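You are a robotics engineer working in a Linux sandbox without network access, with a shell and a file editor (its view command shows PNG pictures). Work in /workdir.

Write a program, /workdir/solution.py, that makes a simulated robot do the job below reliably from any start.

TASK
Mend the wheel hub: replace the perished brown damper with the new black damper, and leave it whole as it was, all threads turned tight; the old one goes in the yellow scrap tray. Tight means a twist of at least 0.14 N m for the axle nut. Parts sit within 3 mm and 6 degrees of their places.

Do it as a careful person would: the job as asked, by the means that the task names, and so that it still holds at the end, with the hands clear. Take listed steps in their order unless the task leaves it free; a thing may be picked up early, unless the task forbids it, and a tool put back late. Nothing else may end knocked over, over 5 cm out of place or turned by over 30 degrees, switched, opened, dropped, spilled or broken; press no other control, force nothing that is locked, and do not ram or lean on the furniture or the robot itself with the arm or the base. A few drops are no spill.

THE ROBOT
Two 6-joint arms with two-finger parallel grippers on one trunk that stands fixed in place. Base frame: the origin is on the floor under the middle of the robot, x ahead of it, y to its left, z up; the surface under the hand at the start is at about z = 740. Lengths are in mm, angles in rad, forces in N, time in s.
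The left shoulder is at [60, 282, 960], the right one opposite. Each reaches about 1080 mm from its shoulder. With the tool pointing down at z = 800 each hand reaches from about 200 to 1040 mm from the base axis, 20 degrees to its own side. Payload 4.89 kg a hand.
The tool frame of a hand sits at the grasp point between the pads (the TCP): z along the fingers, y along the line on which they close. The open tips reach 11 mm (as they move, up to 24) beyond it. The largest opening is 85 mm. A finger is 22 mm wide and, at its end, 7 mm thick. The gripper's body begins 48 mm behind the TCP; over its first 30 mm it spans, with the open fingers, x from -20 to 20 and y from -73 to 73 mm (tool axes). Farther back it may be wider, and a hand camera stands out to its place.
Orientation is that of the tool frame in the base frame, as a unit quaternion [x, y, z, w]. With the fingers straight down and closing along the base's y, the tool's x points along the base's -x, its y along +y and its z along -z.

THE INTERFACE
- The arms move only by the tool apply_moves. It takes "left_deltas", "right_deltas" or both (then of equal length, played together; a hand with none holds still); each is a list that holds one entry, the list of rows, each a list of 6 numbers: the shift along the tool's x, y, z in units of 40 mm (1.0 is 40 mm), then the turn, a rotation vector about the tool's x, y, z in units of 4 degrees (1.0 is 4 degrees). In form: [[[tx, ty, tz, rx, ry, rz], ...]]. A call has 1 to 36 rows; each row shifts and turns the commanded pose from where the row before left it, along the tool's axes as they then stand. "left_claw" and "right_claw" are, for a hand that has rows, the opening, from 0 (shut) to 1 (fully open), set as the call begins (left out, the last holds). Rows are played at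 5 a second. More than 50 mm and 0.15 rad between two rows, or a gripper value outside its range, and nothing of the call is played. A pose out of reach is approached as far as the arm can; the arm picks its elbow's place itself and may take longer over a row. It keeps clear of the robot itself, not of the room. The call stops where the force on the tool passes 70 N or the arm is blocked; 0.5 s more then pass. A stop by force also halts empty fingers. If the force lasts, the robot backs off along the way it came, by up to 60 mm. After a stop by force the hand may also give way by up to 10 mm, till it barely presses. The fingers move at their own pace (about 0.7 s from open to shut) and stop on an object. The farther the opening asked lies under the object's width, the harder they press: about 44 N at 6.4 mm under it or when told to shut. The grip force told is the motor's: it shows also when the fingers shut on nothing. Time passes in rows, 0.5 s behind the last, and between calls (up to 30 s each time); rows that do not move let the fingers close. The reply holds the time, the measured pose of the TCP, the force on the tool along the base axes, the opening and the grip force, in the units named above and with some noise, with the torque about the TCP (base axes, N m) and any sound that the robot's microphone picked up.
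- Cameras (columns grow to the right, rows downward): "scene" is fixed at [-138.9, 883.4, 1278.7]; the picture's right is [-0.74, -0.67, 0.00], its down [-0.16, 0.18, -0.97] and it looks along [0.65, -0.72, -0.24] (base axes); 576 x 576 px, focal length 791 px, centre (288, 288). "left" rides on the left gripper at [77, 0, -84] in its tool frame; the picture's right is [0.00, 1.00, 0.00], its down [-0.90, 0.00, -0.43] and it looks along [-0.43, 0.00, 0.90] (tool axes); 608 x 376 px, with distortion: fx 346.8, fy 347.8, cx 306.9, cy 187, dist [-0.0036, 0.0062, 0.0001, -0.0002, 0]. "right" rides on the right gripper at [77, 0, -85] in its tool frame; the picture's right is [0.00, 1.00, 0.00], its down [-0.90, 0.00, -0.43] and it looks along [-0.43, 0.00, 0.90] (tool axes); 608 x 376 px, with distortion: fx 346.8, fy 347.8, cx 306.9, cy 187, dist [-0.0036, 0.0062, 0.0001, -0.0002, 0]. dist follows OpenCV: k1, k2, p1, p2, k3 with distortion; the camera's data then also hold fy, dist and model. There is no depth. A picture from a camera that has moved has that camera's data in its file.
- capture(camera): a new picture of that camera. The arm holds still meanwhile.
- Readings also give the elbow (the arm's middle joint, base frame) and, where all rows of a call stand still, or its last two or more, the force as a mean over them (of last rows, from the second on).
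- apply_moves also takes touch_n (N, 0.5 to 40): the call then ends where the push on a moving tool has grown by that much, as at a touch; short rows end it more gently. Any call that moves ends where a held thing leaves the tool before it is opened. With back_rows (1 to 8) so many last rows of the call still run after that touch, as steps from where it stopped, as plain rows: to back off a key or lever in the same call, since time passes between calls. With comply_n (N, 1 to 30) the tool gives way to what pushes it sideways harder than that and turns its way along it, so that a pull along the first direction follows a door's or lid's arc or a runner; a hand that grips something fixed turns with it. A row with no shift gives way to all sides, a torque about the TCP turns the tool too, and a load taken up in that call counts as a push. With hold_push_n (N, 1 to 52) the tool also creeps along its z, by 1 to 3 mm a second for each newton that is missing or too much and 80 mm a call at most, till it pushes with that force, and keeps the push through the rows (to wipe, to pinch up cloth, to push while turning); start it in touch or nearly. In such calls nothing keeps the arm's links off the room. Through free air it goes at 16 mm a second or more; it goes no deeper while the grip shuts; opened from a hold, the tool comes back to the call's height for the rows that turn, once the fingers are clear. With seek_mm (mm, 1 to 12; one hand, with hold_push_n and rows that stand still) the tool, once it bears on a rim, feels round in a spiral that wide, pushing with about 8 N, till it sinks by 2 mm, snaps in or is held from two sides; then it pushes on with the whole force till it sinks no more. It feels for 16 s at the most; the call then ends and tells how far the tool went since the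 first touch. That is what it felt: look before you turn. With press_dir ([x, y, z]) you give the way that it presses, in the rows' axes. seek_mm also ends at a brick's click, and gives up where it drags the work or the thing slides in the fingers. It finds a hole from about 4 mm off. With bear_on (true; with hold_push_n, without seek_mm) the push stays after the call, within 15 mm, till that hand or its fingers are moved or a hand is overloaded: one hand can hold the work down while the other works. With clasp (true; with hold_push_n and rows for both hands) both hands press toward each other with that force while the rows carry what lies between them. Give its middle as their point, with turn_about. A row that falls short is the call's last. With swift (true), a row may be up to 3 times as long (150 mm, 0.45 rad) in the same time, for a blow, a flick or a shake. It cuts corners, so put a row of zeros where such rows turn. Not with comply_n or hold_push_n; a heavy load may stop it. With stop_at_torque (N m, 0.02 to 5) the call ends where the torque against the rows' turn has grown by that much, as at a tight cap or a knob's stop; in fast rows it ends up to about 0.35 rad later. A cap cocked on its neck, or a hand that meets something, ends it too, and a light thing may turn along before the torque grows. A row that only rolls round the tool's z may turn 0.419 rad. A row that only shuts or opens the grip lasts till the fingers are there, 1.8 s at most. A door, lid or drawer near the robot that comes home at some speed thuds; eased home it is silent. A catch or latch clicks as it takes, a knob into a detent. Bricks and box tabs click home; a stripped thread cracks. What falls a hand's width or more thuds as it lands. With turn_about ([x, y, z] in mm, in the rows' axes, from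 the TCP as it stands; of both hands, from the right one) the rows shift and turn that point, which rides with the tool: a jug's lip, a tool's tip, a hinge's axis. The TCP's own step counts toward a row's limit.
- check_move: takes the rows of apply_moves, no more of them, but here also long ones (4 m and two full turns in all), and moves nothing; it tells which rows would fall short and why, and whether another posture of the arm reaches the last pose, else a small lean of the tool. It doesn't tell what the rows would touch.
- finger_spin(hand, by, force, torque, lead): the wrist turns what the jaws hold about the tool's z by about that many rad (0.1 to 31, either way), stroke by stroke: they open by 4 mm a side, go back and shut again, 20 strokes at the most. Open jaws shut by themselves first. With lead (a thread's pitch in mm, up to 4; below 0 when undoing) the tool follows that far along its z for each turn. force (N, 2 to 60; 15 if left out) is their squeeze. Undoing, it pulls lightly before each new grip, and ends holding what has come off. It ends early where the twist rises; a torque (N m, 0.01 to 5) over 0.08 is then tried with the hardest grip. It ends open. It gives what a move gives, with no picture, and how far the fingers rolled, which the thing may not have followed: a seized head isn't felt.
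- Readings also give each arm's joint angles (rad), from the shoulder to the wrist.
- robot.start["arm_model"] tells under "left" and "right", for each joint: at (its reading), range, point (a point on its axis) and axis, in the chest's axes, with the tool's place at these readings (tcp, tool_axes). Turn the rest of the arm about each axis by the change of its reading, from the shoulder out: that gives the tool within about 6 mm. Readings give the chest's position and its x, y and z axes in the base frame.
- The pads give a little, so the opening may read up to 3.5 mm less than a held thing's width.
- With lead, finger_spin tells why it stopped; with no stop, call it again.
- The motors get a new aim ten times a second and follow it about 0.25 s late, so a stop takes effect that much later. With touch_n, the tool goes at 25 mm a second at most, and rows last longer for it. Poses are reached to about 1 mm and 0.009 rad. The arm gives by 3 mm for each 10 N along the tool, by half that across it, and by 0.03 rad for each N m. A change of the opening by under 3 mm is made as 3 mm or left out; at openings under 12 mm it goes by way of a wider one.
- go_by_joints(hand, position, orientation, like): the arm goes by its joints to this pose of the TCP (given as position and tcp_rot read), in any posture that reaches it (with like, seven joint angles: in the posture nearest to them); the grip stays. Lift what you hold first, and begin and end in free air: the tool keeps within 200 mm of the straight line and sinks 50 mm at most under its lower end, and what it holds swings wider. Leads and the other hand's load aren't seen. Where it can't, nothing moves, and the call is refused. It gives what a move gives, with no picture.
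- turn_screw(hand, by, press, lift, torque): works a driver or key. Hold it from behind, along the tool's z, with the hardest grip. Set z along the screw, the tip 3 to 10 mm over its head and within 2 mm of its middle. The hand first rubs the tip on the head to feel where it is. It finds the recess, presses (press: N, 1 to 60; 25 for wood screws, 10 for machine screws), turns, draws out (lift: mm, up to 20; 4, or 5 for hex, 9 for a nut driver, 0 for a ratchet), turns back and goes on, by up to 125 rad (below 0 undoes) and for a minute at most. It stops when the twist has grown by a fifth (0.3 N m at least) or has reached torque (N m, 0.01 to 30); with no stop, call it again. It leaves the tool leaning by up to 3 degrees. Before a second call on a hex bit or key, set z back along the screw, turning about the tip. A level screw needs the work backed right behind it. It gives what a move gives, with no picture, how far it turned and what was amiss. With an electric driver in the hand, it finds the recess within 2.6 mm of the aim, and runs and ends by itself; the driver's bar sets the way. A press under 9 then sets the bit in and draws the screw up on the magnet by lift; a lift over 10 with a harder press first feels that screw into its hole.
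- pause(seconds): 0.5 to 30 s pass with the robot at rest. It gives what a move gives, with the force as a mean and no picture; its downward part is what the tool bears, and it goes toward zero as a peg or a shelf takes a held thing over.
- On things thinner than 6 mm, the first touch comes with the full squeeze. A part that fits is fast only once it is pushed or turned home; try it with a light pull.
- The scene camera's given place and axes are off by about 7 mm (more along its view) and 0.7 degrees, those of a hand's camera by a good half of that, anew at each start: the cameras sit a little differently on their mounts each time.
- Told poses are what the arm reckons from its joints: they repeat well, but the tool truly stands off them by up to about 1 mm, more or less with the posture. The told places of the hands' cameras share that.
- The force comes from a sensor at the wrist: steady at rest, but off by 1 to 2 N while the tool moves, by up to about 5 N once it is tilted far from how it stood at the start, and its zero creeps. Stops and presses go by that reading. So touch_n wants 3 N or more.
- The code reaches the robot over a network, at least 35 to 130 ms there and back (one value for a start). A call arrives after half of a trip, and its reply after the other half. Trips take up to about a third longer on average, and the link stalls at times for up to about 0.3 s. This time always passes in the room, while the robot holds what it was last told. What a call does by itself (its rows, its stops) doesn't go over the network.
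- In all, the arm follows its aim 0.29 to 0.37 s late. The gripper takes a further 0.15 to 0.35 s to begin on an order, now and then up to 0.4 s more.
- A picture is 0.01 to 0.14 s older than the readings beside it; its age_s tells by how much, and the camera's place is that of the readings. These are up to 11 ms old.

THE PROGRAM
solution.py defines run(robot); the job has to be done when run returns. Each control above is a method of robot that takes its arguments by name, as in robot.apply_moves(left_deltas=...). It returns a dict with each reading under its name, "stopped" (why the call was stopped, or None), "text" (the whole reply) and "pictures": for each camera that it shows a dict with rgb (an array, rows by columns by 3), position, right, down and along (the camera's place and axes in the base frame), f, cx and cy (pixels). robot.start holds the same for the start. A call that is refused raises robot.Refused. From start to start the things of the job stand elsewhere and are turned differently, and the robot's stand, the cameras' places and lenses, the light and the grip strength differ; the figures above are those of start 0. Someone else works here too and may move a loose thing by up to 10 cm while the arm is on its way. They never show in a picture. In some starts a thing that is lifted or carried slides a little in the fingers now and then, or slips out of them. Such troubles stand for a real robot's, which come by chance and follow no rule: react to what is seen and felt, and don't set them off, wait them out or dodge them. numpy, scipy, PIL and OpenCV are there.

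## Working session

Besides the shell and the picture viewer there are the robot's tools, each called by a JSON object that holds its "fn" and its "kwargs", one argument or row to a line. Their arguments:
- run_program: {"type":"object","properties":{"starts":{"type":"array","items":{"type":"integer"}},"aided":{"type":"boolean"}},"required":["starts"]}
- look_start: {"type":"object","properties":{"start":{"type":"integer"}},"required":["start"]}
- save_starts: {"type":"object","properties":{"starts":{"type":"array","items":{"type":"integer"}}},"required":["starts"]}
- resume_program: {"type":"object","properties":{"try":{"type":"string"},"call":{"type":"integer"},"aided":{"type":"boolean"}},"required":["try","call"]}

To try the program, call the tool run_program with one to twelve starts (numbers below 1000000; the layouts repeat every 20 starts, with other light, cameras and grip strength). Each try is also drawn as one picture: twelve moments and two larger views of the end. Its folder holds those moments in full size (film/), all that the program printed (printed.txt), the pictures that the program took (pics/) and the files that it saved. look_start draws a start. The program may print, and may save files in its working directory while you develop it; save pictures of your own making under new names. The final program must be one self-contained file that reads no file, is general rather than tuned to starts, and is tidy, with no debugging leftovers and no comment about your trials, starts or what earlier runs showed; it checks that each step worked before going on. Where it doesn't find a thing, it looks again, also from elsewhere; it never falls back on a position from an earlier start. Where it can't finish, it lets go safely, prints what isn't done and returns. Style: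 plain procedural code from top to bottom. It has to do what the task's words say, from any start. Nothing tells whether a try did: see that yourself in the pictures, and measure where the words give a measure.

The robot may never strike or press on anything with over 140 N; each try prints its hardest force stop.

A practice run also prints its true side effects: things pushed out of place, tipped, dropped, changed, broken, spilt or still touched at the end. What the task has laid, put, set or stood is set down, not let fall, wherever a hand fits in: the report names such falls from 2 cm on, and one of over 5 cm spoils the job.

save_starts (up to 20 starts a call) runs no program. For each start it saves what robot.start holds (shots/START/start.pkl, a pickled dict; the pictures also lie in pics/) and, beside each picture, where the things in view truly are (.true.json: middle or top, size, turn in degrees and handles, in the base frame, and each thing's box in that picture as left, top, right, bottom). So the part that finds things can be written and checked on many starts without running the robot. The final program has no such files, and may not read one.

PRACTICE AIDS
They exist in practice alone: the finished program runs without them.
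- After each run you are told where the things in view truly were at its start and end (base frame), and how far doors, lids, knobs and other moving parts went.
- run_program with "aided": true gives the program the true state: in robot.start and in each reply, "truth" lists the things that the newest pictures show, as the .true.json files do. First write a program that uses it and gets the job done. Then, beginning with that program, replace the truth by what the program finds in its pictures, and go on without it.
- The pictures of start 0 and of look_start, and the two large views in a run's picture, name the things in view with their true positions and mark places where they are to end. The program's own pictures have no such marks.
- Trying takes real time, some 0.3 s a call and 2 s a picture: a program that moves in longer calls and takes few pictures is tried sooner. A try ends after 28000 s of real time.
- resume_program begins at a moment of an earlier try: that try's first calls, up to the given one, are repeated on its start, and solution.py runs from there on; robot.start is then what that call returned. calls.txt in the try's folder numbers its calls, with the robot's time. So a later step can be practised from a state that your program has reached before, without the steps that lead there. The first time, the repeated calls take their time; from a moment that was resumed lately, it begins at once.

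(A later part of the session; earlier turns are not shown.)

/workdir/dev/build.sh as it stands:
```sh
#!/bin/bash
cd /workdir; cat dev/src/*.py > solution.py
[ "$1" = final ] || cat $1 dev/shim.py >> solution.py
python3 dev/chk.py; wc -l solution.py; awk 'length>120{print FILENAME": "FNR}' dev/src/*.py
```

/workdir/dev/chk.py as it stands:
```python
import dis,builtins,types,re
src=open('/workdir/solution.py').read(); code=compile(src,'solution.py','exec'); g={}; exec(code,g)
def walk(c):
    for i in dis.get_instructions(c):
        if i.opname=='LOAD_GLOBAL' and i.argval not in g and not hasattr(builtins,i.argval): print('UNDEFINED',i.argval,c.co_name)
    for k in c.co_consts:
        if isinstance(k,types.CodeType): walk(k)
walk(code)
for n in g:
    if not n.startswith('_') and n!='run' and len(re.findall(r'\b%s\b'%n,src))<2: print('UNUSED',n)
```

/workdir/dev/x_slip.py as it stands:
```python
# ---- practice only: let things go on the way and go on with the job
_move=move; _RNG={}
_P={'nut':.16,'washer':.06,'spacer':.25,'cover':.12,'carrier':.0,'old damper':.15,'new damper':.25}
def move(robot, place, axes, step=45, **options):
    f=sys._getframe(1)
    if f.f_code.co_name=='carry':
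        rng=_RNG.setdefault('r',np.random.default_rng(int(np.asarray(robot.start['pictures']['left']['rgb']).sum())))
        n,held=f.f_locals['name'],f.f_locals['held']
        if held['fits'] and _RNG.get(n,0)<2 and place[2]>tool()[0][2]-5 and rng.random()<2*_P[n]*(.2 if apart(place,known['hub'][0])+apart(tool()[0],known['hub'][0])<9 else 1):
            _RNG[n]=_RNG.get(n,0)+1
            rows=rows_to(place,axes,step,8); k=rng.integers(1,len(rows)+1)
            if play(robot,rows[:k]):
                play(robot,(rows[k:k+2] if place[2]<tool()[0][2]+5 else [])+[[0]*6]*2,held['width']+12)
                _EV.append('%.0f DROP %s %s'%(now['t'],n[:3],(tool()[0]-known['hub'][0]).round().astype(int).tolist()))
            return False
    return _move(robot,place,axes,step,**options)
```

```bash
cd /workdir && cat dev/src/60_handle.py
```

```text
# ---------------------------------------------------------------- picking up

def crowding(name, tcp, axes, width, pic=None):
    """How badly the open hand at this pose would meet the hub, the other things, or what else the picture shows."""
    end, half, hub = tip(width), width / 2 + 6, known['hub'][0]
    tips = np.array([[x, side * (half + y), end] for x in (-12, 0, 12) for y in (0, 8, 15) for side in (-1, 1)])
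    body = [[x, y, end - 42] for x in (-21, 0, 21) for y in (-74, -60, -45, 45, 60, 74)]
    body += [[x, y, -46] for x in (-21, 0, 21) for y in range(-40, 41, 10)]
    body += [[x, y, -80] for x in (55, 70, 90) for y in (-20, 0, 20)]
    body += [[x, y, z] for radius, z in ((38, -85), (42, -130), (60, -200)) for x, y in ring(radius, 8)]
    points = tcp + np.vstack([tips, body]) @ axes.T
    blocks = [(hub, radius, top) for radius, top in hub_steps()] + [(bolt, 5, bolt[2] + 6) for bolt in bolts()]
    blocks += [(known[other][0], THINGS[other]['size'] / 2, known[other][0][2] + THINGS[other]['height'])
               for other in THINGS.keys() & known.keys() - mounted - {name, 'tray'}]
    hits = [(apart(points, middle) < radius + 3) & (points[:, 2] < top) for middle, radius, top in blocks]
    hits += [in_leaflet(points), past_tray_wall(tcp + end * axes[:, 2], points)]
    met = sum(hit.any() + 4 * hit[len(tips):].any() for hit in hits)
    if pic is None or lowest(name, known[name]) > BENCH + 2:
        return 3 * met
    under = points * [1, 1, 0] + UP * BENCH
    taken = (shows(pic, 'seen', under) - shows(pic, 'bare', under)) * (points[:, 2] < BENCH + 22)
    return 3 * met + 6 * max(taken[:len(tips)].mean() - 0.15, 0) + taken[len(tips):].max()


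def righting(name, up):
    """The pitch that brings a thing with this up in the tool's axes nearest to upright, and the tilt that is left.

    A thing that leans only a little rights itself."""
    pitch = wrap(np.degrees(np.arctan2(up[0], -up[2])) - 30, 180 if name in REVERSIBLE else 360) + 30
    pitch *= abs(pitch) > 25 and abs(up[1]) < 0.7
    return np.clip(pitch, *PITCH_RANGE), abs(pitch - np.clip(pitch, *PITCH_RANGE))


def grip_point(name, ahead, width, axes):
    """Where the TCP goes to grip the thing with the tool turned like this, its finger tips just off the ground."""
    thing, (place, own) = THINGS[name], known[name]
    tips = place + own @ [ahead, 0, thing['bite'] + 4 if tilt_of(own) < 45 else thing['height'] / 2] + 4 * axes[:, 2]
    slope = axes[2, 0] + 1e-6
    lack = max(lowest(name, known[name]) + 0.6 + 11 * abs(slope) + (width / 2 + 13) * abs(axes[2, 1]) - tips[2], 0)
    slide = np.clip(lack / slope, -8, 8) * (abs(slope) > 0.2)
    return tips + slide * axes[:, 0] + UP * (lack - slide * slope) - tip(width) * axes[:, 2]


def grip_options(name, blocked):
    """The ways to grip a thing, in its own axes: the tool's turn, its shift, the width, and how awkward that is.

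    A toppled thing cannot be righted in a grip across its faces, but it can be taken out of a corner."""
    thing = THINGS[name]
    if 'damper' in name:
        options = [(180, 8, 50, 0), (0, 8, 50, 0.8), (90, 0, 23, 2), (-90, 0, 23, 2)]
    elif name == 'nut':
        options = [(turn, 0, 19, 0) if turn % 60 else (turn, 0, 22, 1) for turn in range(0, 360, 30)]
    else:
        options = [(turn, 0, thing['width'], 0) for turn in range(0, 360, 15)]
    across_faces = [(turn_by([turn, 0, 0]), 0, thing['height'], 4) for turn in (90, -90) if blocked]
    return [(pointing(turn), *rest) for turn, *rest in options] + across_faces


def best_grip(robot, name, pic=None, shunned=()):
    """The tool's pose and the width for taking the thing as it lies, and whether it can be fitted in that grip."""
    (place, own), grips = known[name], []
    for turn, ahead, width, awkward in grip_options(name, len(shunned) > 0):
        across = own @ turn[:, 1]
        if abs(across[2]) > 0.9:
            continue
        level = np.cross(UP, across) / np.hypot(*across[:2])
        for pitch in (0,) if name in mounted else (0, 20, 40) if pic is None else (0, 20, 40, -35, -50):
            axes = leaning(place) @ np.c_[level, across, np.cross(level, across)] @ turn_by([0, pitch, 0])
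            tcp = grip_point(name, ahead, width, axes)
            fits = width == THINGS[name]['width'] and tilt_of(axes @ DOWN) < 3 and tilt_of(own) < 3
            if name == 'new damper':
                fits = fits and abs(wrist_angle(home(name)[0], home(name)[1] @ turn)) < 160
            cost = awkward + 1.5 * (not fits) + abs(yaw_of(axes @ DOWN)) / 200 + abs(pitch) / 60
            cost += 20 * across[2] ** 2 + (name != 'old damper') * righting(name, own[:, 2] @ axes)[1] / 20
            cost += 20 * (abs(wrist_angle(tcp, axes)) > 164 - abs(pitch) / 2) + crowding(name, tcp, axes, width, pic)
            cost += sum(2 * (np.trace(axes.T @ other) > 2.7) + (abs(across @ other[:, 1]) > 0.9) for other in shunned)
            grips.append((cost, tcp, axes, width, fits))
    grips = [entry[1:] for entry in sorted(grips, key=lambda entry: entry[0])[:12]]
    return next((each for each in grips if can_reach(robot, *each[:2])), grips[0])


def note(name, pose):
    """Notes where the thing is, and whether it sits in the hub."""
    (place, axes), (seat, seat_axes), repeat = pose, home(name), THINGS[name]['repeat']
    known[name] = pose
    mounted.discard(name)
    if apart(place, seat) < 3.5 and tilt_of(axes) < 6:
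        known[name] = at_height(seat, place[2]), axes
        turned = name in KEYED and abs(wrap(yaw_of(axes) - yaw_of(seat_axes), repeat)) > 5
        if name == 'nut' or (place[2] < seat[2] + 3 and not turned):
            mounted.add(name)


def hover(robot, name, tcp, axes, width):
    """Brings the open hand to just before a grip; by touch where the thing may have fallen into a narrow place."""
    care = dict(touch_n=12) if name in fallen else {}
    return travel(robot, tcp - axes[:, 2] * min(70, TRAVEL - tcp[2]), axes, width + 12, **care)


def stands_free(pic, name, pose):
    """Whether the picture shows bare bench all round the thing."""
    place, axes = pose
    around = post(0.6 * THINGS[name]['size'] + 3, middle_of(name, pose), BENCH, BENCH)
    around = around[~hidden((around - place) @ axes, (camera(pic)[0] - place) @ axes, SHAPES[name]['solids'])]
    return (shows(pic, 'seen', around) - shows(pic, 'bare', around)).sum() < 7


def perched(pic, name, pose):
    """The thing's pose near this one if it rests on something unknown, after how sure that is."""
    middle = middle_of(name, pose)
    ray = camera(pic)[0] - middle
    tilts = [turn_by([x, y, 0]) @ pose[1] for x, y in [(0, 0), *ring(12, 6), *ring(26, 10)]]
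    poses = [(middle + ray * lift / ray[2] - axes[:, 2] * THINGS[name]['height'] / 2, axes)
             for lift in range(0, 20, 4) for axes in tilts]
    score, other = match(pic, name, poses, 7, (3, 3, 2, 6, 6, 6))
    differs = middle_of(name, other)[2] > middle[2] + 2.5 or tilt_of(other[1] @ pose[1].T) > 7
    return (score - 0.07) * differs, other


def by_its_slot(pic, name, pose):
    """The pose of a damper that lies on its side, turned round if the picture shows its slot at the other end."""
    place, axes = pose
    side = 11.5 * np.sign(axes[2, 0])
    marks = place + np.array([[[side, y, z] for y in (-10, 0, 10)] for z in (3, 23)]) @ axes.T
    foot, top = np.abs(np.diff(np.log(shows(pic, 'image', marks) + 6), axis=1)).sum(2).min(1)
    return pose if top >= foot else (place + THINGS[name]['height'] * axes[:, 2], axes @ turn_by([180, 0, 0]))


def look_closely(robot, name):
    """Looks at the thing from just over where it should be; gives the picture if it is there."""
    if not hover(robot, name, *best_grip(robot, name)[:3]):
        return None
    pic = picture(robot)
    score, pose = seen_at(pic, name, middle_of(name, known[name]), 4 if name in mounted else 14)
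    if apart(middle_of(name, pose), known['hub'][0]) > 8:
        if name in fallen and score > 0.3 * SURE and not stands_free(pic, name, pose):
            score, pose = max((score, pose), perched(pic, name, pose), key=lambda entry: entry[0])
        rival = LOOK_ALIKES.get(name)
        if rival and rival not in mounted and seen_at(pic, rival, middle_of(name, pose), 6)[0] > score + 0.05:
            return None
    if score < (0.75 * SURE if name in mounted | fallen else SURE):
        return None
    note(name, by_its_slot(pic, name, pose) if 'damper' in name and abs(pose[1][2, 0]) > 0.8 else pose)
    return pic


def locate(robot, name):
    """Ends with the open hand over the thing, and gives the picture that shows it there."""
    doubted = name in fallen and doubts(middle_of(name, known[name])) > 1
    pic = None if name in missing or doubted else look_closely(robot, name)
    if pic is not None:
        return pic
    if name in mounted:
        mounted.discard(name)
        fallen.add(name)
    missing.add(name)
    for patience in (0, 1, 4):
        for pose in search(robot, name, patience):
            note(name, pose)
            pic = look_closely(robot, name)
            if pic is not None:
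                missing.discard(name)
                return pic
        fallen.add(name)
    raise RuntimeError('the ' + name + ' was not found')


def take(robot, name, tcp, axes, width, fits):
    """Grips the thing. Gives its pose in the tool's frame and the grip's kind, or None.

    The washer is so thin that the finger tips first feel their way down to its foot."""
    before = tcp - axes[:, 2] * min(THINGS[name]['height'] + 8, 30)
    tips = tcp + tip(width) * axes[:, 2]
    if past_tray_wall(tips, tips + np.outer([-1, 1], (width / 2 + 6) * axes[:, 1])).any():
        return None
    if not (hover(robot, name, tcp, axes, width) and (name in fallen or move(robot, before, axes, 20))):
        return None
    aim(robot, tcp, axes, touch_n=6)
    if now['stopped']:
        shift(robot, UP * 1.5)
    if tool()[0][2] - tcp[2] > 0.6 * (THINGS[name]['height'] - THINGS[name]['bite']) + 1:
        return None
    place, own = known[name]
    if fits and name not in mounted:
        score, (place, own) = match(picture(robot), name, [known[name]], 2)
        if score < 0.7 * SURE or apart(place, known[name][0]) > 3:
            return None
    if name == 'washer' and tilt_of(axes @ DOWN) < 3:
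        shift(robot, -UP * (1.8 if name in mounted else 5), 0.6, touch_n=4)
    grip(robot, 0)
    if not holding(width):
        letdowns.append(middle_of(name, known[name]))
        grip(robot, width + 12)
        return None
    letdowns.clear()
    if fits:
        fallen.discard(name)
    tcp, axes = tool()
    off_middle = (middle_of(name, (place, own)) - tcp) @ axes[:, 1]
    return dict(place=(place - tcp) @ axes - [0, off_middle, 0], axes=axes.T @ own, width=width, fits=fits)


# ---------------------------------------------------------------- carrying and setting down

def held_pose(held):
    tcp, axes = tool()
    return tcp + axes @ held['place'], axes @ held['axes']


def hand_for(held, place, own):
    """The tool's pose that gives the held thing this pose."""
    axes = own @ held['axes'].T
    return place - axes @ held['place'], axes


def still_held(robot, name, held):
    """Whether the thing is still in the fingers; if not, it is to be looked for, first of all under the hand."""
    if holding(held['width']):
        return True
    known[name] = at_height(tool()[0], BENCH), np.eye(3)
    fallen.add(name)
    missing.add(name)
    grip(robot, held['width'] + 12)
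    return False


def carry(robot, name, held, place, own):
    """Lifts the held thing clear and brings its foot to a place; tells whether it is still held.

    A damper stays low where its way does not lead past the axle, and is then turned away from the hub."""
    (start, before), (tcp, axes), hub = tool(), hand_for(held, *lying(name, own, place)), known['hub'][0]
    start = start - 40 * before[:, 2] * (tilt_of(before @ DOWN) > 10)
    low = 'damper' in name and held['fits'] and ((np.array([start, tcp]) - hub) @ home(name)[1][:, 0] > 40).all()
    height = (HUB_FACE + 24 if low else AXLE_TOP + 16) + tcp[2] - place[2]
    inward = apart(start, hub) > apart(tcp, hub)
    up, over = at_height(start, height), at_height(tcp, height)
    turning = [(up, axes, 30) if inward else (over, before, 30)] if low else []
    mounted.discard(name)
    for goal, turned, step in [(start, before, 20), (up, before, 20), *turning, (over, axes, 30), (tcp, axes, 40)]:
        if not is_at(goal, turned):
            move(robot, goal, turned, step)
        if not still_held(robot, name, held):
            return False
    return True


def check_grip(robot, name, held):
    """Looks whether the thing has slid in the fingers, and notes how it sits now."""
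    pic, (place, own), (tcp, axes) = picture(robot), held_pose(held), tool()
    squash = np.array([1, now['left_gripper_width'] / 52 if 'damper' in name else 1, 1])
    steady, unmoved = match(pic, name, [(place, own * squash)], 0)
    turns = range(-12, 13, 2) if THINGS[name]['repeat'] else [0]
    score, pose = match(pic, name, [(place - UP * sag, turn_by(UP * turn) @ own * squash)
                                    for sag in (0, 3, 6, 9) for turn in turns], 6, (3, 3, 3, 1, 1, 5))
    if steady > score - 0.06 and apart(unmoved[0], place) < 1.5:
        score, pose = steady, unmoved
    if score > 0.7 * SURE:
        change = pose[1] / squash @ own.T
        if tilt_of(change) < 3:
            change = turn_by(UP * yaw_of(change) * bool(THINGS[name]['repeat']))
        held.update(place=(pose[0] - tcp) @ axes, axes=axes.T @ change @ own)


def let_go(robot, name, held, level):
    pose = held_pose(held)
    yaw = yaw_of(pose[1]) if THINGS[name]['repeat'] else 0
    known[name] = at_height(middle_of(name, pose), level), turn_by(UP * yaw)
    grip(robot, held['width'] + 12)
    shift(robot, UP * 40, 20)


def lower(robot, name, held, level):
    """Lowers the held thing until it bears on something; gives how far it then is over the level."""
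    force = 10 if name == 'carrier' or level > PLATE else 4
    shift(robot, UP * (level - 6 - lowest(name, held_pose(held))), 3 if level > BENCH else 1.5, touch_n=force)
    return lowest(name, held_pose(held)) - level


def put_down(robot, name, held, spot):
    """Sets the held thing on the bench, as nearly upright as the hand can pitch."""
    pitch, ways = righting(name, held['axes'][:, 2])[0], []
    for yaw in range(-150, 181, 30):
        own = pointing(yaw, pitch) @ held['axes']
        hand = hand_for(held, *lying(name, own, spot))
        ways.append((crowding(name, *hand, held['width']) + abs(yaw) / 200, own, hand))
    for _, own, hand in sorted(ways, key=lambda way: way[0]):
        if can_reach(robot, *hand):
            if not carry(robot, name, held, spot + UP * (20 if held['fits'] else 45), own):
                return
            gap = lower(robot, name, held, BENCH)
            if not still_held(robot, name, held):
                return
            if gap < 16:
                let_go(robot, name, held, BENCH)
                return
    raise RuntimeError('the ' + name + ' cannot be set down')


def tray_is_there(robot):
    return match(picture(robot), 'tray', [known['tray']], 8)[0] > 0.85 * SURE


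def put_in_tray(robot, name, held):
    """Sets the held thing on the tray's floor, following the tray if it is moved; tells whether the hand is free."""
    for _ in range(4):
        place, axes = known['tray']
        own = leaning(place) @ pointing(wrap(yaw_of(axes) + 90, 180)) @ held['axes']
        if not carry(robot, name, held, at_height(place, BENCH + 60), own):
            return True
        low = tray_is_there(robot) and lower(robot, name, held, TRAY_FLOOR) < 15
        if not still_held(robot, name, held):
            return True
        if low and tray_is_there(robot):
            let_go(robot, name, held, TRAY_FLOOR)
            return True
        find(robot, 'tray')
    return False


def put_in_hub(robot, name, held):
    """Slides the held thing onto the axle or into its pocket; tells whether the hand is free."""
    (seat, axes), repeat = home(name), THINGS[name]['repeat']
    mouth = AXLE_TOP if name in STACK else HUB_FACE
    level = THREAD_START if name == 'nut' else seat[2]
    yaw, hand_yaw = yaw_of(held_pose(held)[1]), yaw_of(axes @ held['axes'].T @ DOWN)
    own = turn_by(UP * (yaw_of(axes) + wrap(hand_yaw, repeat) - hand_yaw if name in KEYED else yaw))
    for _ in range(3):
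        if not carry(robot, name, held, at_height(seat, mouth + (16 if name in STACK else 24)), own):
            return True
        check_grip(robot, name, held)
        aim(robot, *hand_for(held, at_height(seat, mouth + 5), own), touch_n=6)
        if lower(robot, name, held, level) > 4 and holding(held['width']):
            feel_home(robot, name, held, level)
        if not still_held(robot, name, held):
            return True
        if held_pose(held)[0][2] < level + 4:
            let_go(robot, name, held, level)
            note(name, (at_height(seat, level), known[name][1]))
            return True
    return False


def feel_home(robot, name, held, level):
    """Feels for the way in with a thing that has come to bear too high."""
    if name == 'carrier' and held_pose(held)[0][2] < level + 24:
        for angle in (6, -12, 18, -24, 12):
            roll(robot, angle, 1, hold_push_n=10)
            if held_pose(held)[0][2] < level + 4 or not holding(held['width']):
                return
    else:
        play(robot, np.zeros((3, 6)), hold_push_n=12, seek_mm=5)
        if holding(held['width']) and held_pose(held)[0][2] > level + 4:
            shift(robot, UP * 4)
            lower(robot, name, held, level)


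# ---------------------------------------------------------------- the axle nut

def grip_nut(robot, yaw, foot):
    """Grips the nut on the axle across its flats."""
    nut = THINGS['nut']
    tcp = at_height(known['hub'][0], foot + nut['bite'] + tip(nut['width']) + 0.4)
    if now['left_gripper_width'] < 28:
        grip(robot, 30)
    roll(robot, wrist_angle(tcp, pointing(yaw)) - wrist_angle(*tool()))
    aim(robot, tcp, pointing(yaw))
    grip(robot, 0)
    if not holding(nut['width']):
        raise RuntimeError('the nut is not between the fingers')


def stroke_range(flats):
    """The lowest yaw at which the hand fits flats at this yaw, and how far the wrist can turn up from it."""
    zero = wrist_angle(known['hub'][0], pointing(0))
    low = flats + 60 * np.ceil((-163 - zero - flats) / 60)
    return low, 60 * np.floor((164 - zero - low) / 60)


def pulls_free(robot):
    """Whether the nut follows a light pull, once the hand has given way to any side load on it."""
    shift(robot, 0.2 * at_height(now['left_wrist_force'], 0))
    return shift(robot, UP * 6, 2, touch_n=6) and now['left_wrist_force'][2] > -4


def unscrew(robot):
    """Turns the nut off its thread, stroke by stroke, and ends holding it."""
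    foot = known['nut'][0][2]
    if foot < THINGS['nut']['seat'] + 1:
        roll(robot, 8, 1)
    low, span = stroke_range(yaw_of(tool()[1] @ DOWN))
    for _ in range(16):
        if foot > THREAD_START - 1.2 and (pulls_free(robot) or not holding(THINGS['nut']['width'])):
            return
        grip_nut(robot, low, foot)
        roll(robot, span)
        foot = min(foot + LEAD * span / 360, THREAD_START)
    raise RuntimeError('the nut does not come off')


def start_thread(robot):
    """Turns the nut back and then forward under a light push until it holds; gives how far it has gone on."""
    low, span = stroke_range(yaw_of(known['nut'][1]) + 30)
    for _ in range(5):
        grip_nut(robot, low + span - 120, THREAD_START)
        roll(robot, 120, 8, hold_push_n=4)
        roll(robot, -240, 8, hold_push_n=4)
        if not pulls_free(robot):
            return 240
        shift(robot, -UP * 8, 2, touch_n=5)
    raise RuntimeError('the nut does not catch its thread')


def twist_borne(robot):
    """Tries the nut with the fingers, a degree at a time; gives the twist that it bore, in N m."""
    locate(robot, 'nut')
    rest = now['left_moment'][2]
    grip_nut(robot, wrap(yaw_of(known['nut'][1]) + 30, 60) - 0.5, known['nut'][0][2])
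    twist = 0
    for _ in range(10):
        roll(robot, -1)
        twist = max(twist, now['left_moment'][2] - rest)
        if twist > TWIST:
            break
    grip(robot, 31)
    return twist


def tighten(robot):
    """Runs the nut down in long strokes while it is sure to be loose, then turns it tight and tries it."""
    turned = start_thread(robot)
    low, span = stroke_range(yaw_of(tool()[1] @ DOWN))
    loose = 360 * ((THREAD_START - THINGS['nut']['seat']) / LEAD - 0.8)
    while turned + 60 < loose:
        angle = min(span, 60 * ((loose - turned) // 60))
        grip_nut(robot, low + span, THREAD_START - LEAD * turned / 360)
        roll(robot, -angle)
        turned += angle
    foot = THREAD_START - LEAD * turned / 360
    for _ in range(5):
        grip_nut(robot, wrap(yaw_of(tool()[1] @ DOWN), 60), foot)
        now.update(robot.finger_spin(hand='left', by=12, force=30, lead=LEAD, torque=TWIST))
        shift(robot, UP * 30, 15)
        twist, foot = twist_borne(robot), known['nut'][0][2]
        if twist > 0.85 * TWIST:
            if foot > THINGS['nut']['seat'] + 2:
                raise RuntimeError('the nut is tight but stands too high')
            return
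    raise RuntimeError('the nut does not come tight')
```

```bash
cd /workdir && dev/build.sh dev/x_slip.py && ls runs | tail -3
```

```text
1386 solution.py
025_start91
025_start93
025_start97
```

{"fn": "run_program", "kwargs": {
  "starts": [82,83,84,86,88,91,93,97],
  "aided": true
}}

```text
start 82: the program ran to its end; ended at 1078 s after 673 calls; force stops 0; side effects: none; picture: runs/026_start82/film.png
truly, at the start (base frame, mm): black damper middle [287.0, 210.0, 753.0], turned 114.0 degrees; sprocket carrier middle [437.0, 305.0, 836.0], turned -90.0 degrees; dust cover middle [437.0, 305.0, 867.0], turned -90.0 degrees; axle spacer middle [437.0, 305.0, 882.0], turned -90.0 degrees; thick washer middle [437.0, 305.0, 893.0], turned -90.0 degrees; axle nut middle [437.0, 305.0, 900.0], turned -90.0 degrees; hub scrap top [459.0, 136.0, 744.0], turned -92.0 degrees; ribbed board middle [297.0, 505.0, 748.0], turned -90.0 degrees; yellow scrap tray middle [459.0, 136.0, 757.0], turned -92.0 degrees; leaflet middle [671.0, 336.0, 873.0], turned -90.0 degrees; green roller middle [452.0, -200.0, 758.0], turned -90.0 degrees; green roller middle [387.0, -200.0, 758.0], turned -90.0 degrees; roller board middle [387.0, -235.0, 746.0], turned -90.0 degrees
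truly, at the end (base frame, mm): sprocket carrier middle [437.0, 304.0, 836.0], turned -90.0 degrees; dust cover middle [437.0, 305.0, 867.0], turned -93.0 degrees; axle spacer middle [437.0, 305.0, 882.0], turned 97.0 degrees; thick washer middle [437.0, 305.0, 893.0], turned -91.0 degrees; axle nut middle [437.0, 305.0, 900.0], turned 145.0 degrees; perished brown damper middle [488.0, 157.0, 756.0], turned -164.0 degrees; hub scrap top [460.0, 136.0, 744.0], turned -92.0 degrees; leaflet middle [671.0, 336.0, 873.0], turned -90.0 degrees; yellow scrap tray middle [460.0, 136.0, 757.0], turned -92.0 degrees; ribbed board middle [297.0, 505.0, 748.0], turned -90.0 degrees; ramp plate middle [449.0, -635.0, 764.0], turned -65.0 degrees; leaflet middle [686.0, -435.0, 873.0], turned -90.0 degrees
The old damper has slipped into the tray, where the fingers cannot get at it.
The hub is mended and its nut is tight.
t 1078.3 147 DROP nut [-14, 49, 211]; 343 DROP old [12, -169, 142]; 466 DROP new [0, -45, 142]; 592 DROP new [-91, -249, 124]; 736 DROP cov [34, 228, 210]; 788 DROP spa [-22, 111, 212]; 815 DROP spa [0, 1, 212]; 882 DROP nut [-10, 321, 156]; 907 SLIP nut [ -4. 139. 212.] T[359.0, 626.0] z738.0 y156 t154; twist 0.24

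start 83: the program ran to its end; ended at 890 s after 580 calls; force stops 0; side effects: none; picture: runs/026_start83/film.png
truly, at the start (base frame, mm): black damper middle [373.0, 115.0, 753.0], turned 30.0 degrees; sprocket carrier middle [537.0, 255.0, 836.0], turned -90.0 degrees; dust cover middle [537.0, 255.0, 867.0], turned -90.0 degrees; axle spacer middle [537.0, 255.0, 882.0], turned -90.0 degrees; thick washer middle [537.0, 255.0, 893.0], turned -90.0 degrees; axle nut middle [537.0, 255.0, 900.0], turned -90.0 degrees; hub scrap top [577.0, 5.0, 744.0], turned -90.0 degrees; ribbed board middle [397.0, 455.0, 748.0], turned -90.0 degrees; yellow scrap tray middle [577.0, 5.0, 757.0], turned -90.0 degrees
truly, at the end (base frame, mm): sprocket carrier middle [537.0, 255.0, 836.0], turned -90.0 degrees; dust cover middle [537.0, 255.0, 867.0], turned -90.0 degrees; axle spacer middle [537.0, 255.0, 882.0], turned -89.0 degrees; thick washer middle [537.0, 255.0, 893.0], turned -72.0 degrees; axle nut middle [537.0, 255.0, 900.0], turned 11.0 degrees; perished brown damper middle [576.0, 6.0, 757.0], turned 180.0 degrees; hub scrap top [577.0, 5.0, 744.0], turned -90.0 degrees; leaflet middle [757.0, 370.0, 873.0], turned -91.0 degrees; ribbed board middle [397.0, 455.0, 748.0], turned -90.0 degrees; yellow scrap tray middle [577.0, 5.0, 757.0], turned -90.0 degrees; white slide middle [402.0, -635.0, 757.0], turned 0.0 degrees
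The hub is mended and its nut is tight.
t 889.8 329 DROP new [-194, -67, 90]; 523 DROP was [22, 162, 152]; 570 DROP nut [-7, 28, 212]; 671 DROP nut [1, 0, 211]; twist 0.31

start 84: the program ran to its end; ended at 769 s after 510 calls; force stops 0; side effects: none; picture: runs/026_start84/film.png
truly, at the start (base frame, mm): black damper middle [544.0, -48.0, 753.0], turned -31.0 degrees; sprocket carrier middle [687.0, 105.0, 836.0], turned -90.0 degrees; dust cover middle [687.0, 105.0, 867.0], turned -90.0 degrees; axle spacer middle [687.0, 105.0, 882.0], turned -90.0 degrees; thick washer middle [687.0, 105.0, 893.0], turned -90.0 degrees; axle nut middle [687.0, 105.0, 900.0], turned -90.0 degrees; hub scrap top [727.0, -145.0, 744.0], turned -90.0 degrees; ribbed board middle [547.0, 305.0, 748.0], turned -90.0 degrees; yellow scrap tray middle [727.0, -145.0, 757.0], turned -90.0 degrees
truly, at the end (base frame, mm): sprocket carrier middle [687.0, 104.0, 836.0], turned -90.0 degrees; dust cover middle [687.0, 106.0, 867.0], turned -56.0 degrees; axle spacer middle [687.0, 105.0, 882.0], turned -146.0 degrees; thick washer middle [688.0, 113.0, 905.0], turned -1.0 degrees; axle nut middle [645.0, 270.0, 745.0], turned 29.0 degrees; perished brown damper middle [730.0, -146.0, 757.0], turned -91.0 degrees; hub scrap top [732.0, -147.0, 744.0], turned -91.0 degrees; steel plate middle [606.0, 725.0, 758.0], turned -75.0 degrees; webbed pressure plate middle [758.0, 725.0, 760.0], turned -70.0 degrees; steel plate board middle [682.0, 795.0, 748.0], turned -90.0 degrees; ribbed board middle [548.0, 304.0, 748.0], turned -90.0 degrees; steel plate middle [606.0, 865.0, 758.0], turned -85.0 degrees; steel plate middle [758.0, 865.0, 758.0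], turned -65.0 degrees; green roller middle [572.0, -470.0, 758.0], turned -90.0 degrees
Stopped: the washer was not found. Not done: fit the washer, fit the nut, tighten the nut.
t 768.7 162 DROP was [22, 160, 208]; 189 DROP spa [-22, 111, 212]; 337 DROP cov [35, 227, 210]; 401 DROP old [31, -249, 142]; 479 DROP new [-136, -157, 56]; 508 DROP new [-125, -165, 141]; 661 DROP was [0, 0, 208]; 674 SLIP washer [  0.   2. 176.] T[689.0, 112.0] z889.0 y-1 t90

start 86: the program ran to its end; ended at 965 s after 611 calls; force stops 1, the hardest at 70 N; side effects: none; picture: runs/026_start86/film.png
truly, at the start (base frame, mm): black damper middle [574.0, -162.0, 753.0], turned -153.0 degrees; sprocket carrier middle [637.0, 55.0, 836.0], turned -90.0 degrees; dust cover middle [637.0, 55.0, 867.0], turned -90.0 degrees; axle spacer middle [637.0, 55.0, 882.0], turned -90.0 degrees; thick washer middle [637.0, 55.0, 893.0], turned -90.0 degrees; axle nut middle [637.0, 55.0, 900.0], turned -90.0 degrees; hub scrap top [452.0, -49.0, 744.0], turned -86.0 degrees; yellow scrap tray middle [452.0, -49.0, 757.0], turned -86.0 degrees; ribbed board middle [497.0, 255.0, 748.0], turned -90.0 degrees
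truly, at the end (base frame, mm): sprocket carrier middle [637.0, 55.0, 836.0], turned -90.0 degrees; dust cover middle [637.0, 55.0, 867.0], turned -91.0 degrees; axle spacer middle [638.0, 55.0, 882.0], turned -1.0 degrees; thick washer middle [637.0, 55.0, 893.0], turned -99.0 degrees; axle nut middle [637.0, 55.0, 900.0], turned 59.0 degrees; perished brown damper middle [450.0, -47.0, 757.0], turned -176.0 degrees; hub scrap top [452.0, -49.0, 744.0], turned -86.0 degrees; leaflet middle [872.0, 164.0, 873.0], turned -91.0 degrees; yellow scrap tray middle [452.0, -49.0, 757.0], turned -86.0 degrees; ribbed board middle [497.0, 255.0, 748.0], turned -90.0 degrees; green roller middle [522.0, -520.0, 758.0], turned -90.0 degrees; green roller middle [522.0, -450.0, 758.0], turned -90.0 degrees
The hub is mended and its nut is tight.
t 964.9 160 DROP was [21, 161, 210]; 290 DROP new [-70, -221, 90]; 421 DROP new [0, -45, 225]; 688 SLIP spacer [-46. 224. 208.] T[593.0, 280.0] z740.0 y-43 t0; 711 DROP spa [-44, 226, 194]; 782 DROP nut [-9, 27, 212]; 807 DROP nut [-16, 66, 178]; twist 0.28

start 88: the program ran to its end; ended at 1075 s after 723 calls; force stops 0; side effects: none; picture: runs/026_start88/film.png
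truly, at the start (base frame, mm): black damper middle [307.0, -97.0, 753.0], turned 128.0 degrees; sprocket carrier middle [437.0, 205.0, 836.0], turned -90.0 degrees; dust cover middle [437.0, 205.0, 867.0], turned -90.0 degrees; axle spacer middle [437.0, 205.0, 882.0], turned -90.0 degrees; thick washer middle [437.0, 205.0, 893.0], turned -90.0 degrees; axle nut middle [437.0, 205.0, 900.0], turned -90.0 degrees; hub scrap top [436.0, 1.0, 744.0], turned -10.0 degrees; leaflet middle [662.0, 325.0, 873.0], turned -91.0 degrees; yellow scrap tray middle [436.0, 1.0, 757.0], turned -10.0 degrees; green roller middle [452.0, -300.0, 758.0], turned -90.0 degrees; green roller middle [387.0, -300.0, 758.0], turned -90.0 degrees; ribbed board middle [297.0, 405.0, 748.0], turned -90.0 degrees; green roller middle [452.0, -370.0, 758.0], turned -90.0 degrees; roller board middle [387.0, -335.0, 746.0], turned -90.0 degrees; green roller middle [322.0, -300.0, 758.0], turned -90.0 degrees
truly, at the end (base frame, mm): sprocket carrier middle [437.0, 205.0, 836.0], turned -90.0 degrees; dust cover middle [437.0, 205.0, 867.0], turned 0.0 degrees; axle spacer middle [437.0, 205.0, 882.0], turned -89.0 degrees; thick washer middle [437.0, 205.0, 893.0], turned -89.0 degrees; axle nut middle [437.0, 205.0, 900.0], turned 134.0 degrees; perished brown damper middle [440.0, 0.0, 756.0], turned -97.0 degrees; hub scrap top [436.0, 1.0, 744.0], turned -10.0 degrees; leaflet middle [704.0, 312.0, 873.0], turned -90.0 degrees; yellow scrap tray middle [436.0, 1.0, 757.0], turned -10.0 degrees; ribbed board middle [297.0, 405.0, 748.0], turned -90.0 degrees; leaflet middle [686.0, -535.0, 873.0], turned -90.0 degrees; green roller middle [452.0, -370.0, 758.0], turned -90.0 degrees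; green roller middle [387.0, -370.0, 758.0], turned -90.0 degrees
The hub is mended and its nut is tight.
t 1075.2 144 DROP nut [-26, 97, 212]; 273 DROP cov [12, 86, 210]; 296 DROP cov [9, 61, 210]; 559 DROP old [1, -212, 141]; 616 DROP new [-135, -295, 55]; 644 DROP new [-145, -284, 107]; 889 DROP was [22, 158, 115]; twist 0.28

start 91: the program ran to its end; ended at 754 s after 468 calls; force stops 1, the hardest at 70 N; side effects: pressed on wally- with the arm or base; picture: runs/026_start91/film.png
truly, at the start (base frame, mm): black damper middle [520.0, 183.0, 753.0], turned -145.0 degrees; sprocket carrier middle [487.0, 305.0, 836.0], turned -90.0 degrees; dust cover middle [487.0, 305.0, 867.0], turned -90.0 degrees; axle spacer middle [487.0, 305.0, 882.0], turned -90.0 degrees; thick washer middle [487.0, 305.0, 893.0], turned -90.0 degrees; axle nut middle [487.0, 305.0, 900.0], turned -90.0 degrees; hub scrap top [394.0, 51.0, 744.0], turned 170.0 degrees; ribbed board middle [347.0, 505.0, 748.0], turned -90.0 degrees; yellow scrap tray middle [394.0, 51.0, 757.0], turned 170.0 degrees
truly, at the end (base frame, mm): black damper middle [525.0, 305.0, 815.0], turned 0.0 degrees; black damper middle [487.0, 343.0, 815.0], turned 90.0 degrees; black damper middle [449.0, 305.0, 815.0], turned -180.0 degrees; sprocket carrier middle [477.0, 622.0, 765.0], turned -90.0 degrees; dust cover middle [520.0, 533.0, 746.0], turned -90.0 degrees; axle spacer middle [442.0, 525.0, 749.0], turned -90.0 degrees; thick washer middle [509.0, 463.0, 742.0], turned -90.0 degrees; axle nut middle [451.0, 435.0, 745.0], turned -173.0 degrees; perished brown damper middle [393.0, 51.0, 757.0], turned -100.0 degrees; hub scrap top [394.0, 51.0, 744.0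], turned 170.0 degrees; leaflet middle [704.0, 359.0, 873.0], turned -93.0 degrees; ribbed board middle [347.0, 505.0, 748.0], turned -90.0 degrees; white slide middle [352.0, -585.0, 757.0], turned 0.0 degrees; ramp plate middle [499.0, -635.0, 764.0], turned -65.0 degrees; white slide middle [352.0, -635.0, 757.0], turned 0.0 degrees; slide board middle [437.0, -635.0, 748.0], turned -90.0 degrees
Stopped: the new damper was not found. Not done: fit the new damper, fit the carrier, fit the cover, fit the spacer, fit the washer, fit the nut, tighten the nut.
t 754.0 144 DROP nut [-40, 145, 211]; 282 DROP old [-73, -208, 142]; 389 DROP new [27, 37, 225]; 534 SLIP new damper [ 75. 347. 224.] T[684.0, 891.0] z751.0 y63 t100

start 93: the program ran to its end; ended at 919 s after 554 calls; force stops 0; side effects: none; picture: runs/026_start93/film.png
truly, at the start (base frame, mm): black damper middle [280.0, 213.0, 753.0], turned -27.0 degrees; sprocket carrier middle [437.0, 255.0, 836.0], turned -90.0 degrees; dust cover middle [437.0, 255.0, 867.0], turned -90.0 degrees; axle spacer middle [437.0, 255.0, 882.0], turned -90.0 degrees; thick washer middle [437.0, 255.0, 893.0], turned -90.0 degrees; axle nut middle [437.0, 255.0, 900.0], turned -90.0 degrees; hub scrap top [305.0, -16.0, 744.0], turned 63.0 degrees; leaflet middle [681.0, 398.0, 873.0], turned -89.0 degrees; ribbed board middle [297.0, 455.0, 748.0], turned -90.0 degrees; yellow scrap tray middle [305.0, -16.0, 757.0], turned 63.0 degrees
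truly, at the end (base frame, mm): black damper middle [539.0, 502.0, 753.0], turned 90.0 degrees; black damper middle [475.0, 255.0, 815.0], turned 0.0 degrees; black damper middle [437.0, 293.0, 815.0], turned 90.0 degrees; black damper middle [399.0, 255.0, 815.0], turned -180.0 degrees; sprocket carrier middle [431.0, 573.0, 765.0], turned -91.0 degrees; dust cover middle [471.0, 484.0, 746.0], turned -90.0 degrees; axle spacer middle [393.0, 478.0, 749.0], turned -90.0 degrees; thick washer middle [459.0, 416.0, 742.0], turned -90.0 degrees; axle nut middle [393.0, 420.0, 745.0], turned 150.0 degrees; perished brown damper middle [304.0, -17.0, 756.0], turned -22.0 degrees; hub scrap top [311.0, -18.0, 744.0], turned 62.0 degrees; leaflet middle [681.0, 398.0, 873.0], turned -89.0 degrees; ribbed board middle [297.0, 455.0, 748.0], turned -90.0 degrees; leaflet middle [686.0, -485.0, 873.0], turned -90.0 degrees
Stopped: the new damper does not get to the hub. Not done: fit the new damper, fit the carrier, fit the cover, fit the spacer, fit the washer, fit the nut, tighten the nut.
t 919.0 214 DROP cov [1, 0, 178]; 290 SLIP old damper [ -93. -196.  142.] T[369.0, 47.0] z740.0 y113 t90; 448 SLIP new damper [-150.  -46.   90.] T[306.0, 173.0] z740.0 y-55 t88

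start 97: the program ran to its end; ended at 869 s after 505 calls; force stops 0; side effects: none; picture: runs/026_start97/film.png
truly, at the start (base frame, mm): black damper middle [495.0, 110.0, 753.0], turned -118.0 degrees; sprocket carrier middle [487.0, 305.0, 836.0], turned -90.0 degrees; dust cover middle [487.0, 305.0, 867.0], turned -90.0 degrees; axle spacer middle [487.0, 305.0, 882.0], turned -90.0 degrees; thick washer middle [487.0, 305.0, 893.0], turned -90.0 degrees; axle nut middle [487.0, 305.0, 900.0], turned -90.0 degrees; hub scrap top [324.0, 211.0, 744.0], turned 9.0 degrees; yellow scrap tray middle [324.0, 211.0, 757.0], turned 9.0 degrees; ribbed board middle [347.0, 505.0, 748.0], turned -90.0 degrees; green roller middle [437.0, -200.0, 758.0], turned -90.0 degrees; green roller middle [502.0, -200.0, 758.0], turned -90.0 degrees
truly, at the end (base frame, mm): black damper middle [606.0, 156.0, 752.0], turned -169.0 degrees; black damper middle [525.0, 305.0, 815.0], turned 0.0 degrees; black damper middle [487.0, 343.0, 815.0], turned 90.0 degrees; black damper middle [449.0, 305.0, 815.0], turned 180.0 degrees; sprocket carrier middle [489.0, 622.0, 765.0], turned -90.0 degrees; dust cover middle [520.0, 519.0, 746.0], turned -89.0 degrees; axle spacer middle [451.0, 545.0, 749.0], turned -59.0 degrees; thick washer middle [509.0, 463.0, 742.0], turned -90.0 degrees; axle nut middle [426.0, 511.0, 745.0], turned 10.0 degrees; perished brown damper middle [322.0, 210.0, 757.0], turned 99.0 degrees; hub scrap top [324.0, 211.0, 744.0], turned 9.0 degrees; steel plate middle [406.0, 925.0, 758.0], turned -75.0 degrees; webbed pressure plate middle [558.0, 925.0, 760.0], turned -70.0 degrees; steel plate board middle [482.0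, 995.0, 748.0], turned -90.0 degrees; ribbed board middle [347.0, 505.0, 748.0], turned -90.0 degrees; white slide middle [352.0, -585.0, 757.0], turned 0.0 degrees
Stopped: the new damper was not found. Not done: fit the new damper, fit the carrier, fit the cover, fit the spacer, fit the washer, fit the nut, tighten the nut.
t 869.1 150 DROP nut [-29, 107, 212]; 237 DROP cov [33, 228, 210]; 335 DROP new [4, -203, 141]
```

```bash
cd /workdir/dev && python3 tk.py 026_start93 425 925 9000
```

```text
== 026_start93 
429#38 see 0.62 -121,-277,755 t90{-133,-273 z744 t90}; per 0.62 -122,-276,754 t88; 
438#39 see 0.61 -156,-41,740 t0{-157,-43 z740 t0}; grip -149,-45,779 y-27 w49.6{-157,-42 z740 t0}; SLIP -149,-45,829{-131,-83 z740 t88}; 
467#43 see 0.43 -123,-93,751 t90{-131,-84 z740 t90}; 
485#46 see 0.43 -138,-72,751 t90; grip -128,-87,764 y-55 w48.4{-131,-83 z740 t90}; drop 100,234,762 y90 w61.6{99,250 z740 t0}; 
525#47 see 0.72 100,252,740 t0; grip 99,252,781 y1 w23.2{99,251 z740 t0}; drop 100,244,781 y0 w35.6{100,244 z740 t0}; 
548#48 see 0.72 100,246,740 t0; grip 100,246,782 y0 w23.2{99,246 z740 t0}; drop 101,245,786 y-0 w35.6{100,244 z740 t0}; 
570#49 see 0.71 101,245,740 t0; grip 101,245,782 y-0 w23.2{100,245 z740 t0}; drop 101,245,782 y0 w35.6{100,244 z740 t0}; 
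593#50 see 0.72 100,246,740 t0; grip 100,245,781 y1 w23.2{100,245 z740 t0}; drop 101,245,781 y-0 w35.6{100,244 z740 t0}; 
617#51 see 0.72 101,246,740 t0; grip 101,246,782 y0 w23.2{100,245 z740 t0}; drop 101,245,781 y0 w35.6{101,245 z740 t0}; 
640#52 see 0.72 102,246,740 t0; grip 101,247,781 y0 w23.2{101,246 z740 t0}; drop 100,245,782 y-0 w35.6{100,245 z740 t0}; 
662#53 see 0.72 101,246,740 t0; grip 101,247,782 y0 w23.2{100,246 z740 t0}; drop 101,245,782 y-0 w35.6{100,244 z740 t0}; 
686#54 see 0.71 100,246,740 t0; grip 100,246,782 y0 w23.2{100,246 z740 t0}; drop 100,245,782 y0 w35.6{101,245 z740 t0}; 
709#55 see 0.71 101,246,740 t0; grip 101,246,781 y1 w23.2{101,246 z740 t0}; drop 101,245,782 y0 w35.6{101,244 z740 t0}; 
732#56 see 0.71 101,246,740 t0; grip 100,246,782 y1 w23.2{101,246 z740 t1}; drop 100,245,785 y0 w35.6{101,244 z740 t0}; 
755#57 see 0.72 101,246,740 t0; grip 101,245,782 y1 w23.2{101,245 z740 t0}; drop 100,245,782 y0 w35.6{100,244 z740 t0}; 
778#58 see 0.71 100,246,740 t0; grip 100,246,781 y0 w23.2{99,246 z740 t0}; drop 102,245,781 y0 w35.6{101,245 z740 t0}; 
801#59 see 0.72 102,246,740 t0; grip 102,246,781 y0 w23.2{101,246 z740 t0}; drop 99,244,781 y-0 w35.6{99,244 z740 t0}; 
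824#60 see 0.72 99,245,740 t0; grip 99,245,781 y-0 w23.2{99,245 z740 t0}; drop 101,244,781 y0 w35.6{100,244 z740 t0}; 
848#61 see 0.71 100,246,740 t0; grip 100,245,782 y1 w23.2{100,245 z740 t0}; drop 100,245,782 y0 w35.6{101,244 z740 t0}; 
871#62 see 0.72 101,246,740 t0; grip 101,246,782 y0 w23.2{100,246 z740 t1}; drop 101,245,784 y-0 w35.6{100,245 z740 t0}; 
895#63 see 0.72 101,246,740 t0; grip 101,247,782 y0 w23.2{100,246 z740 t0}; drop 100,245,786 y-0 w35.3{101,245 z740 t0}
```

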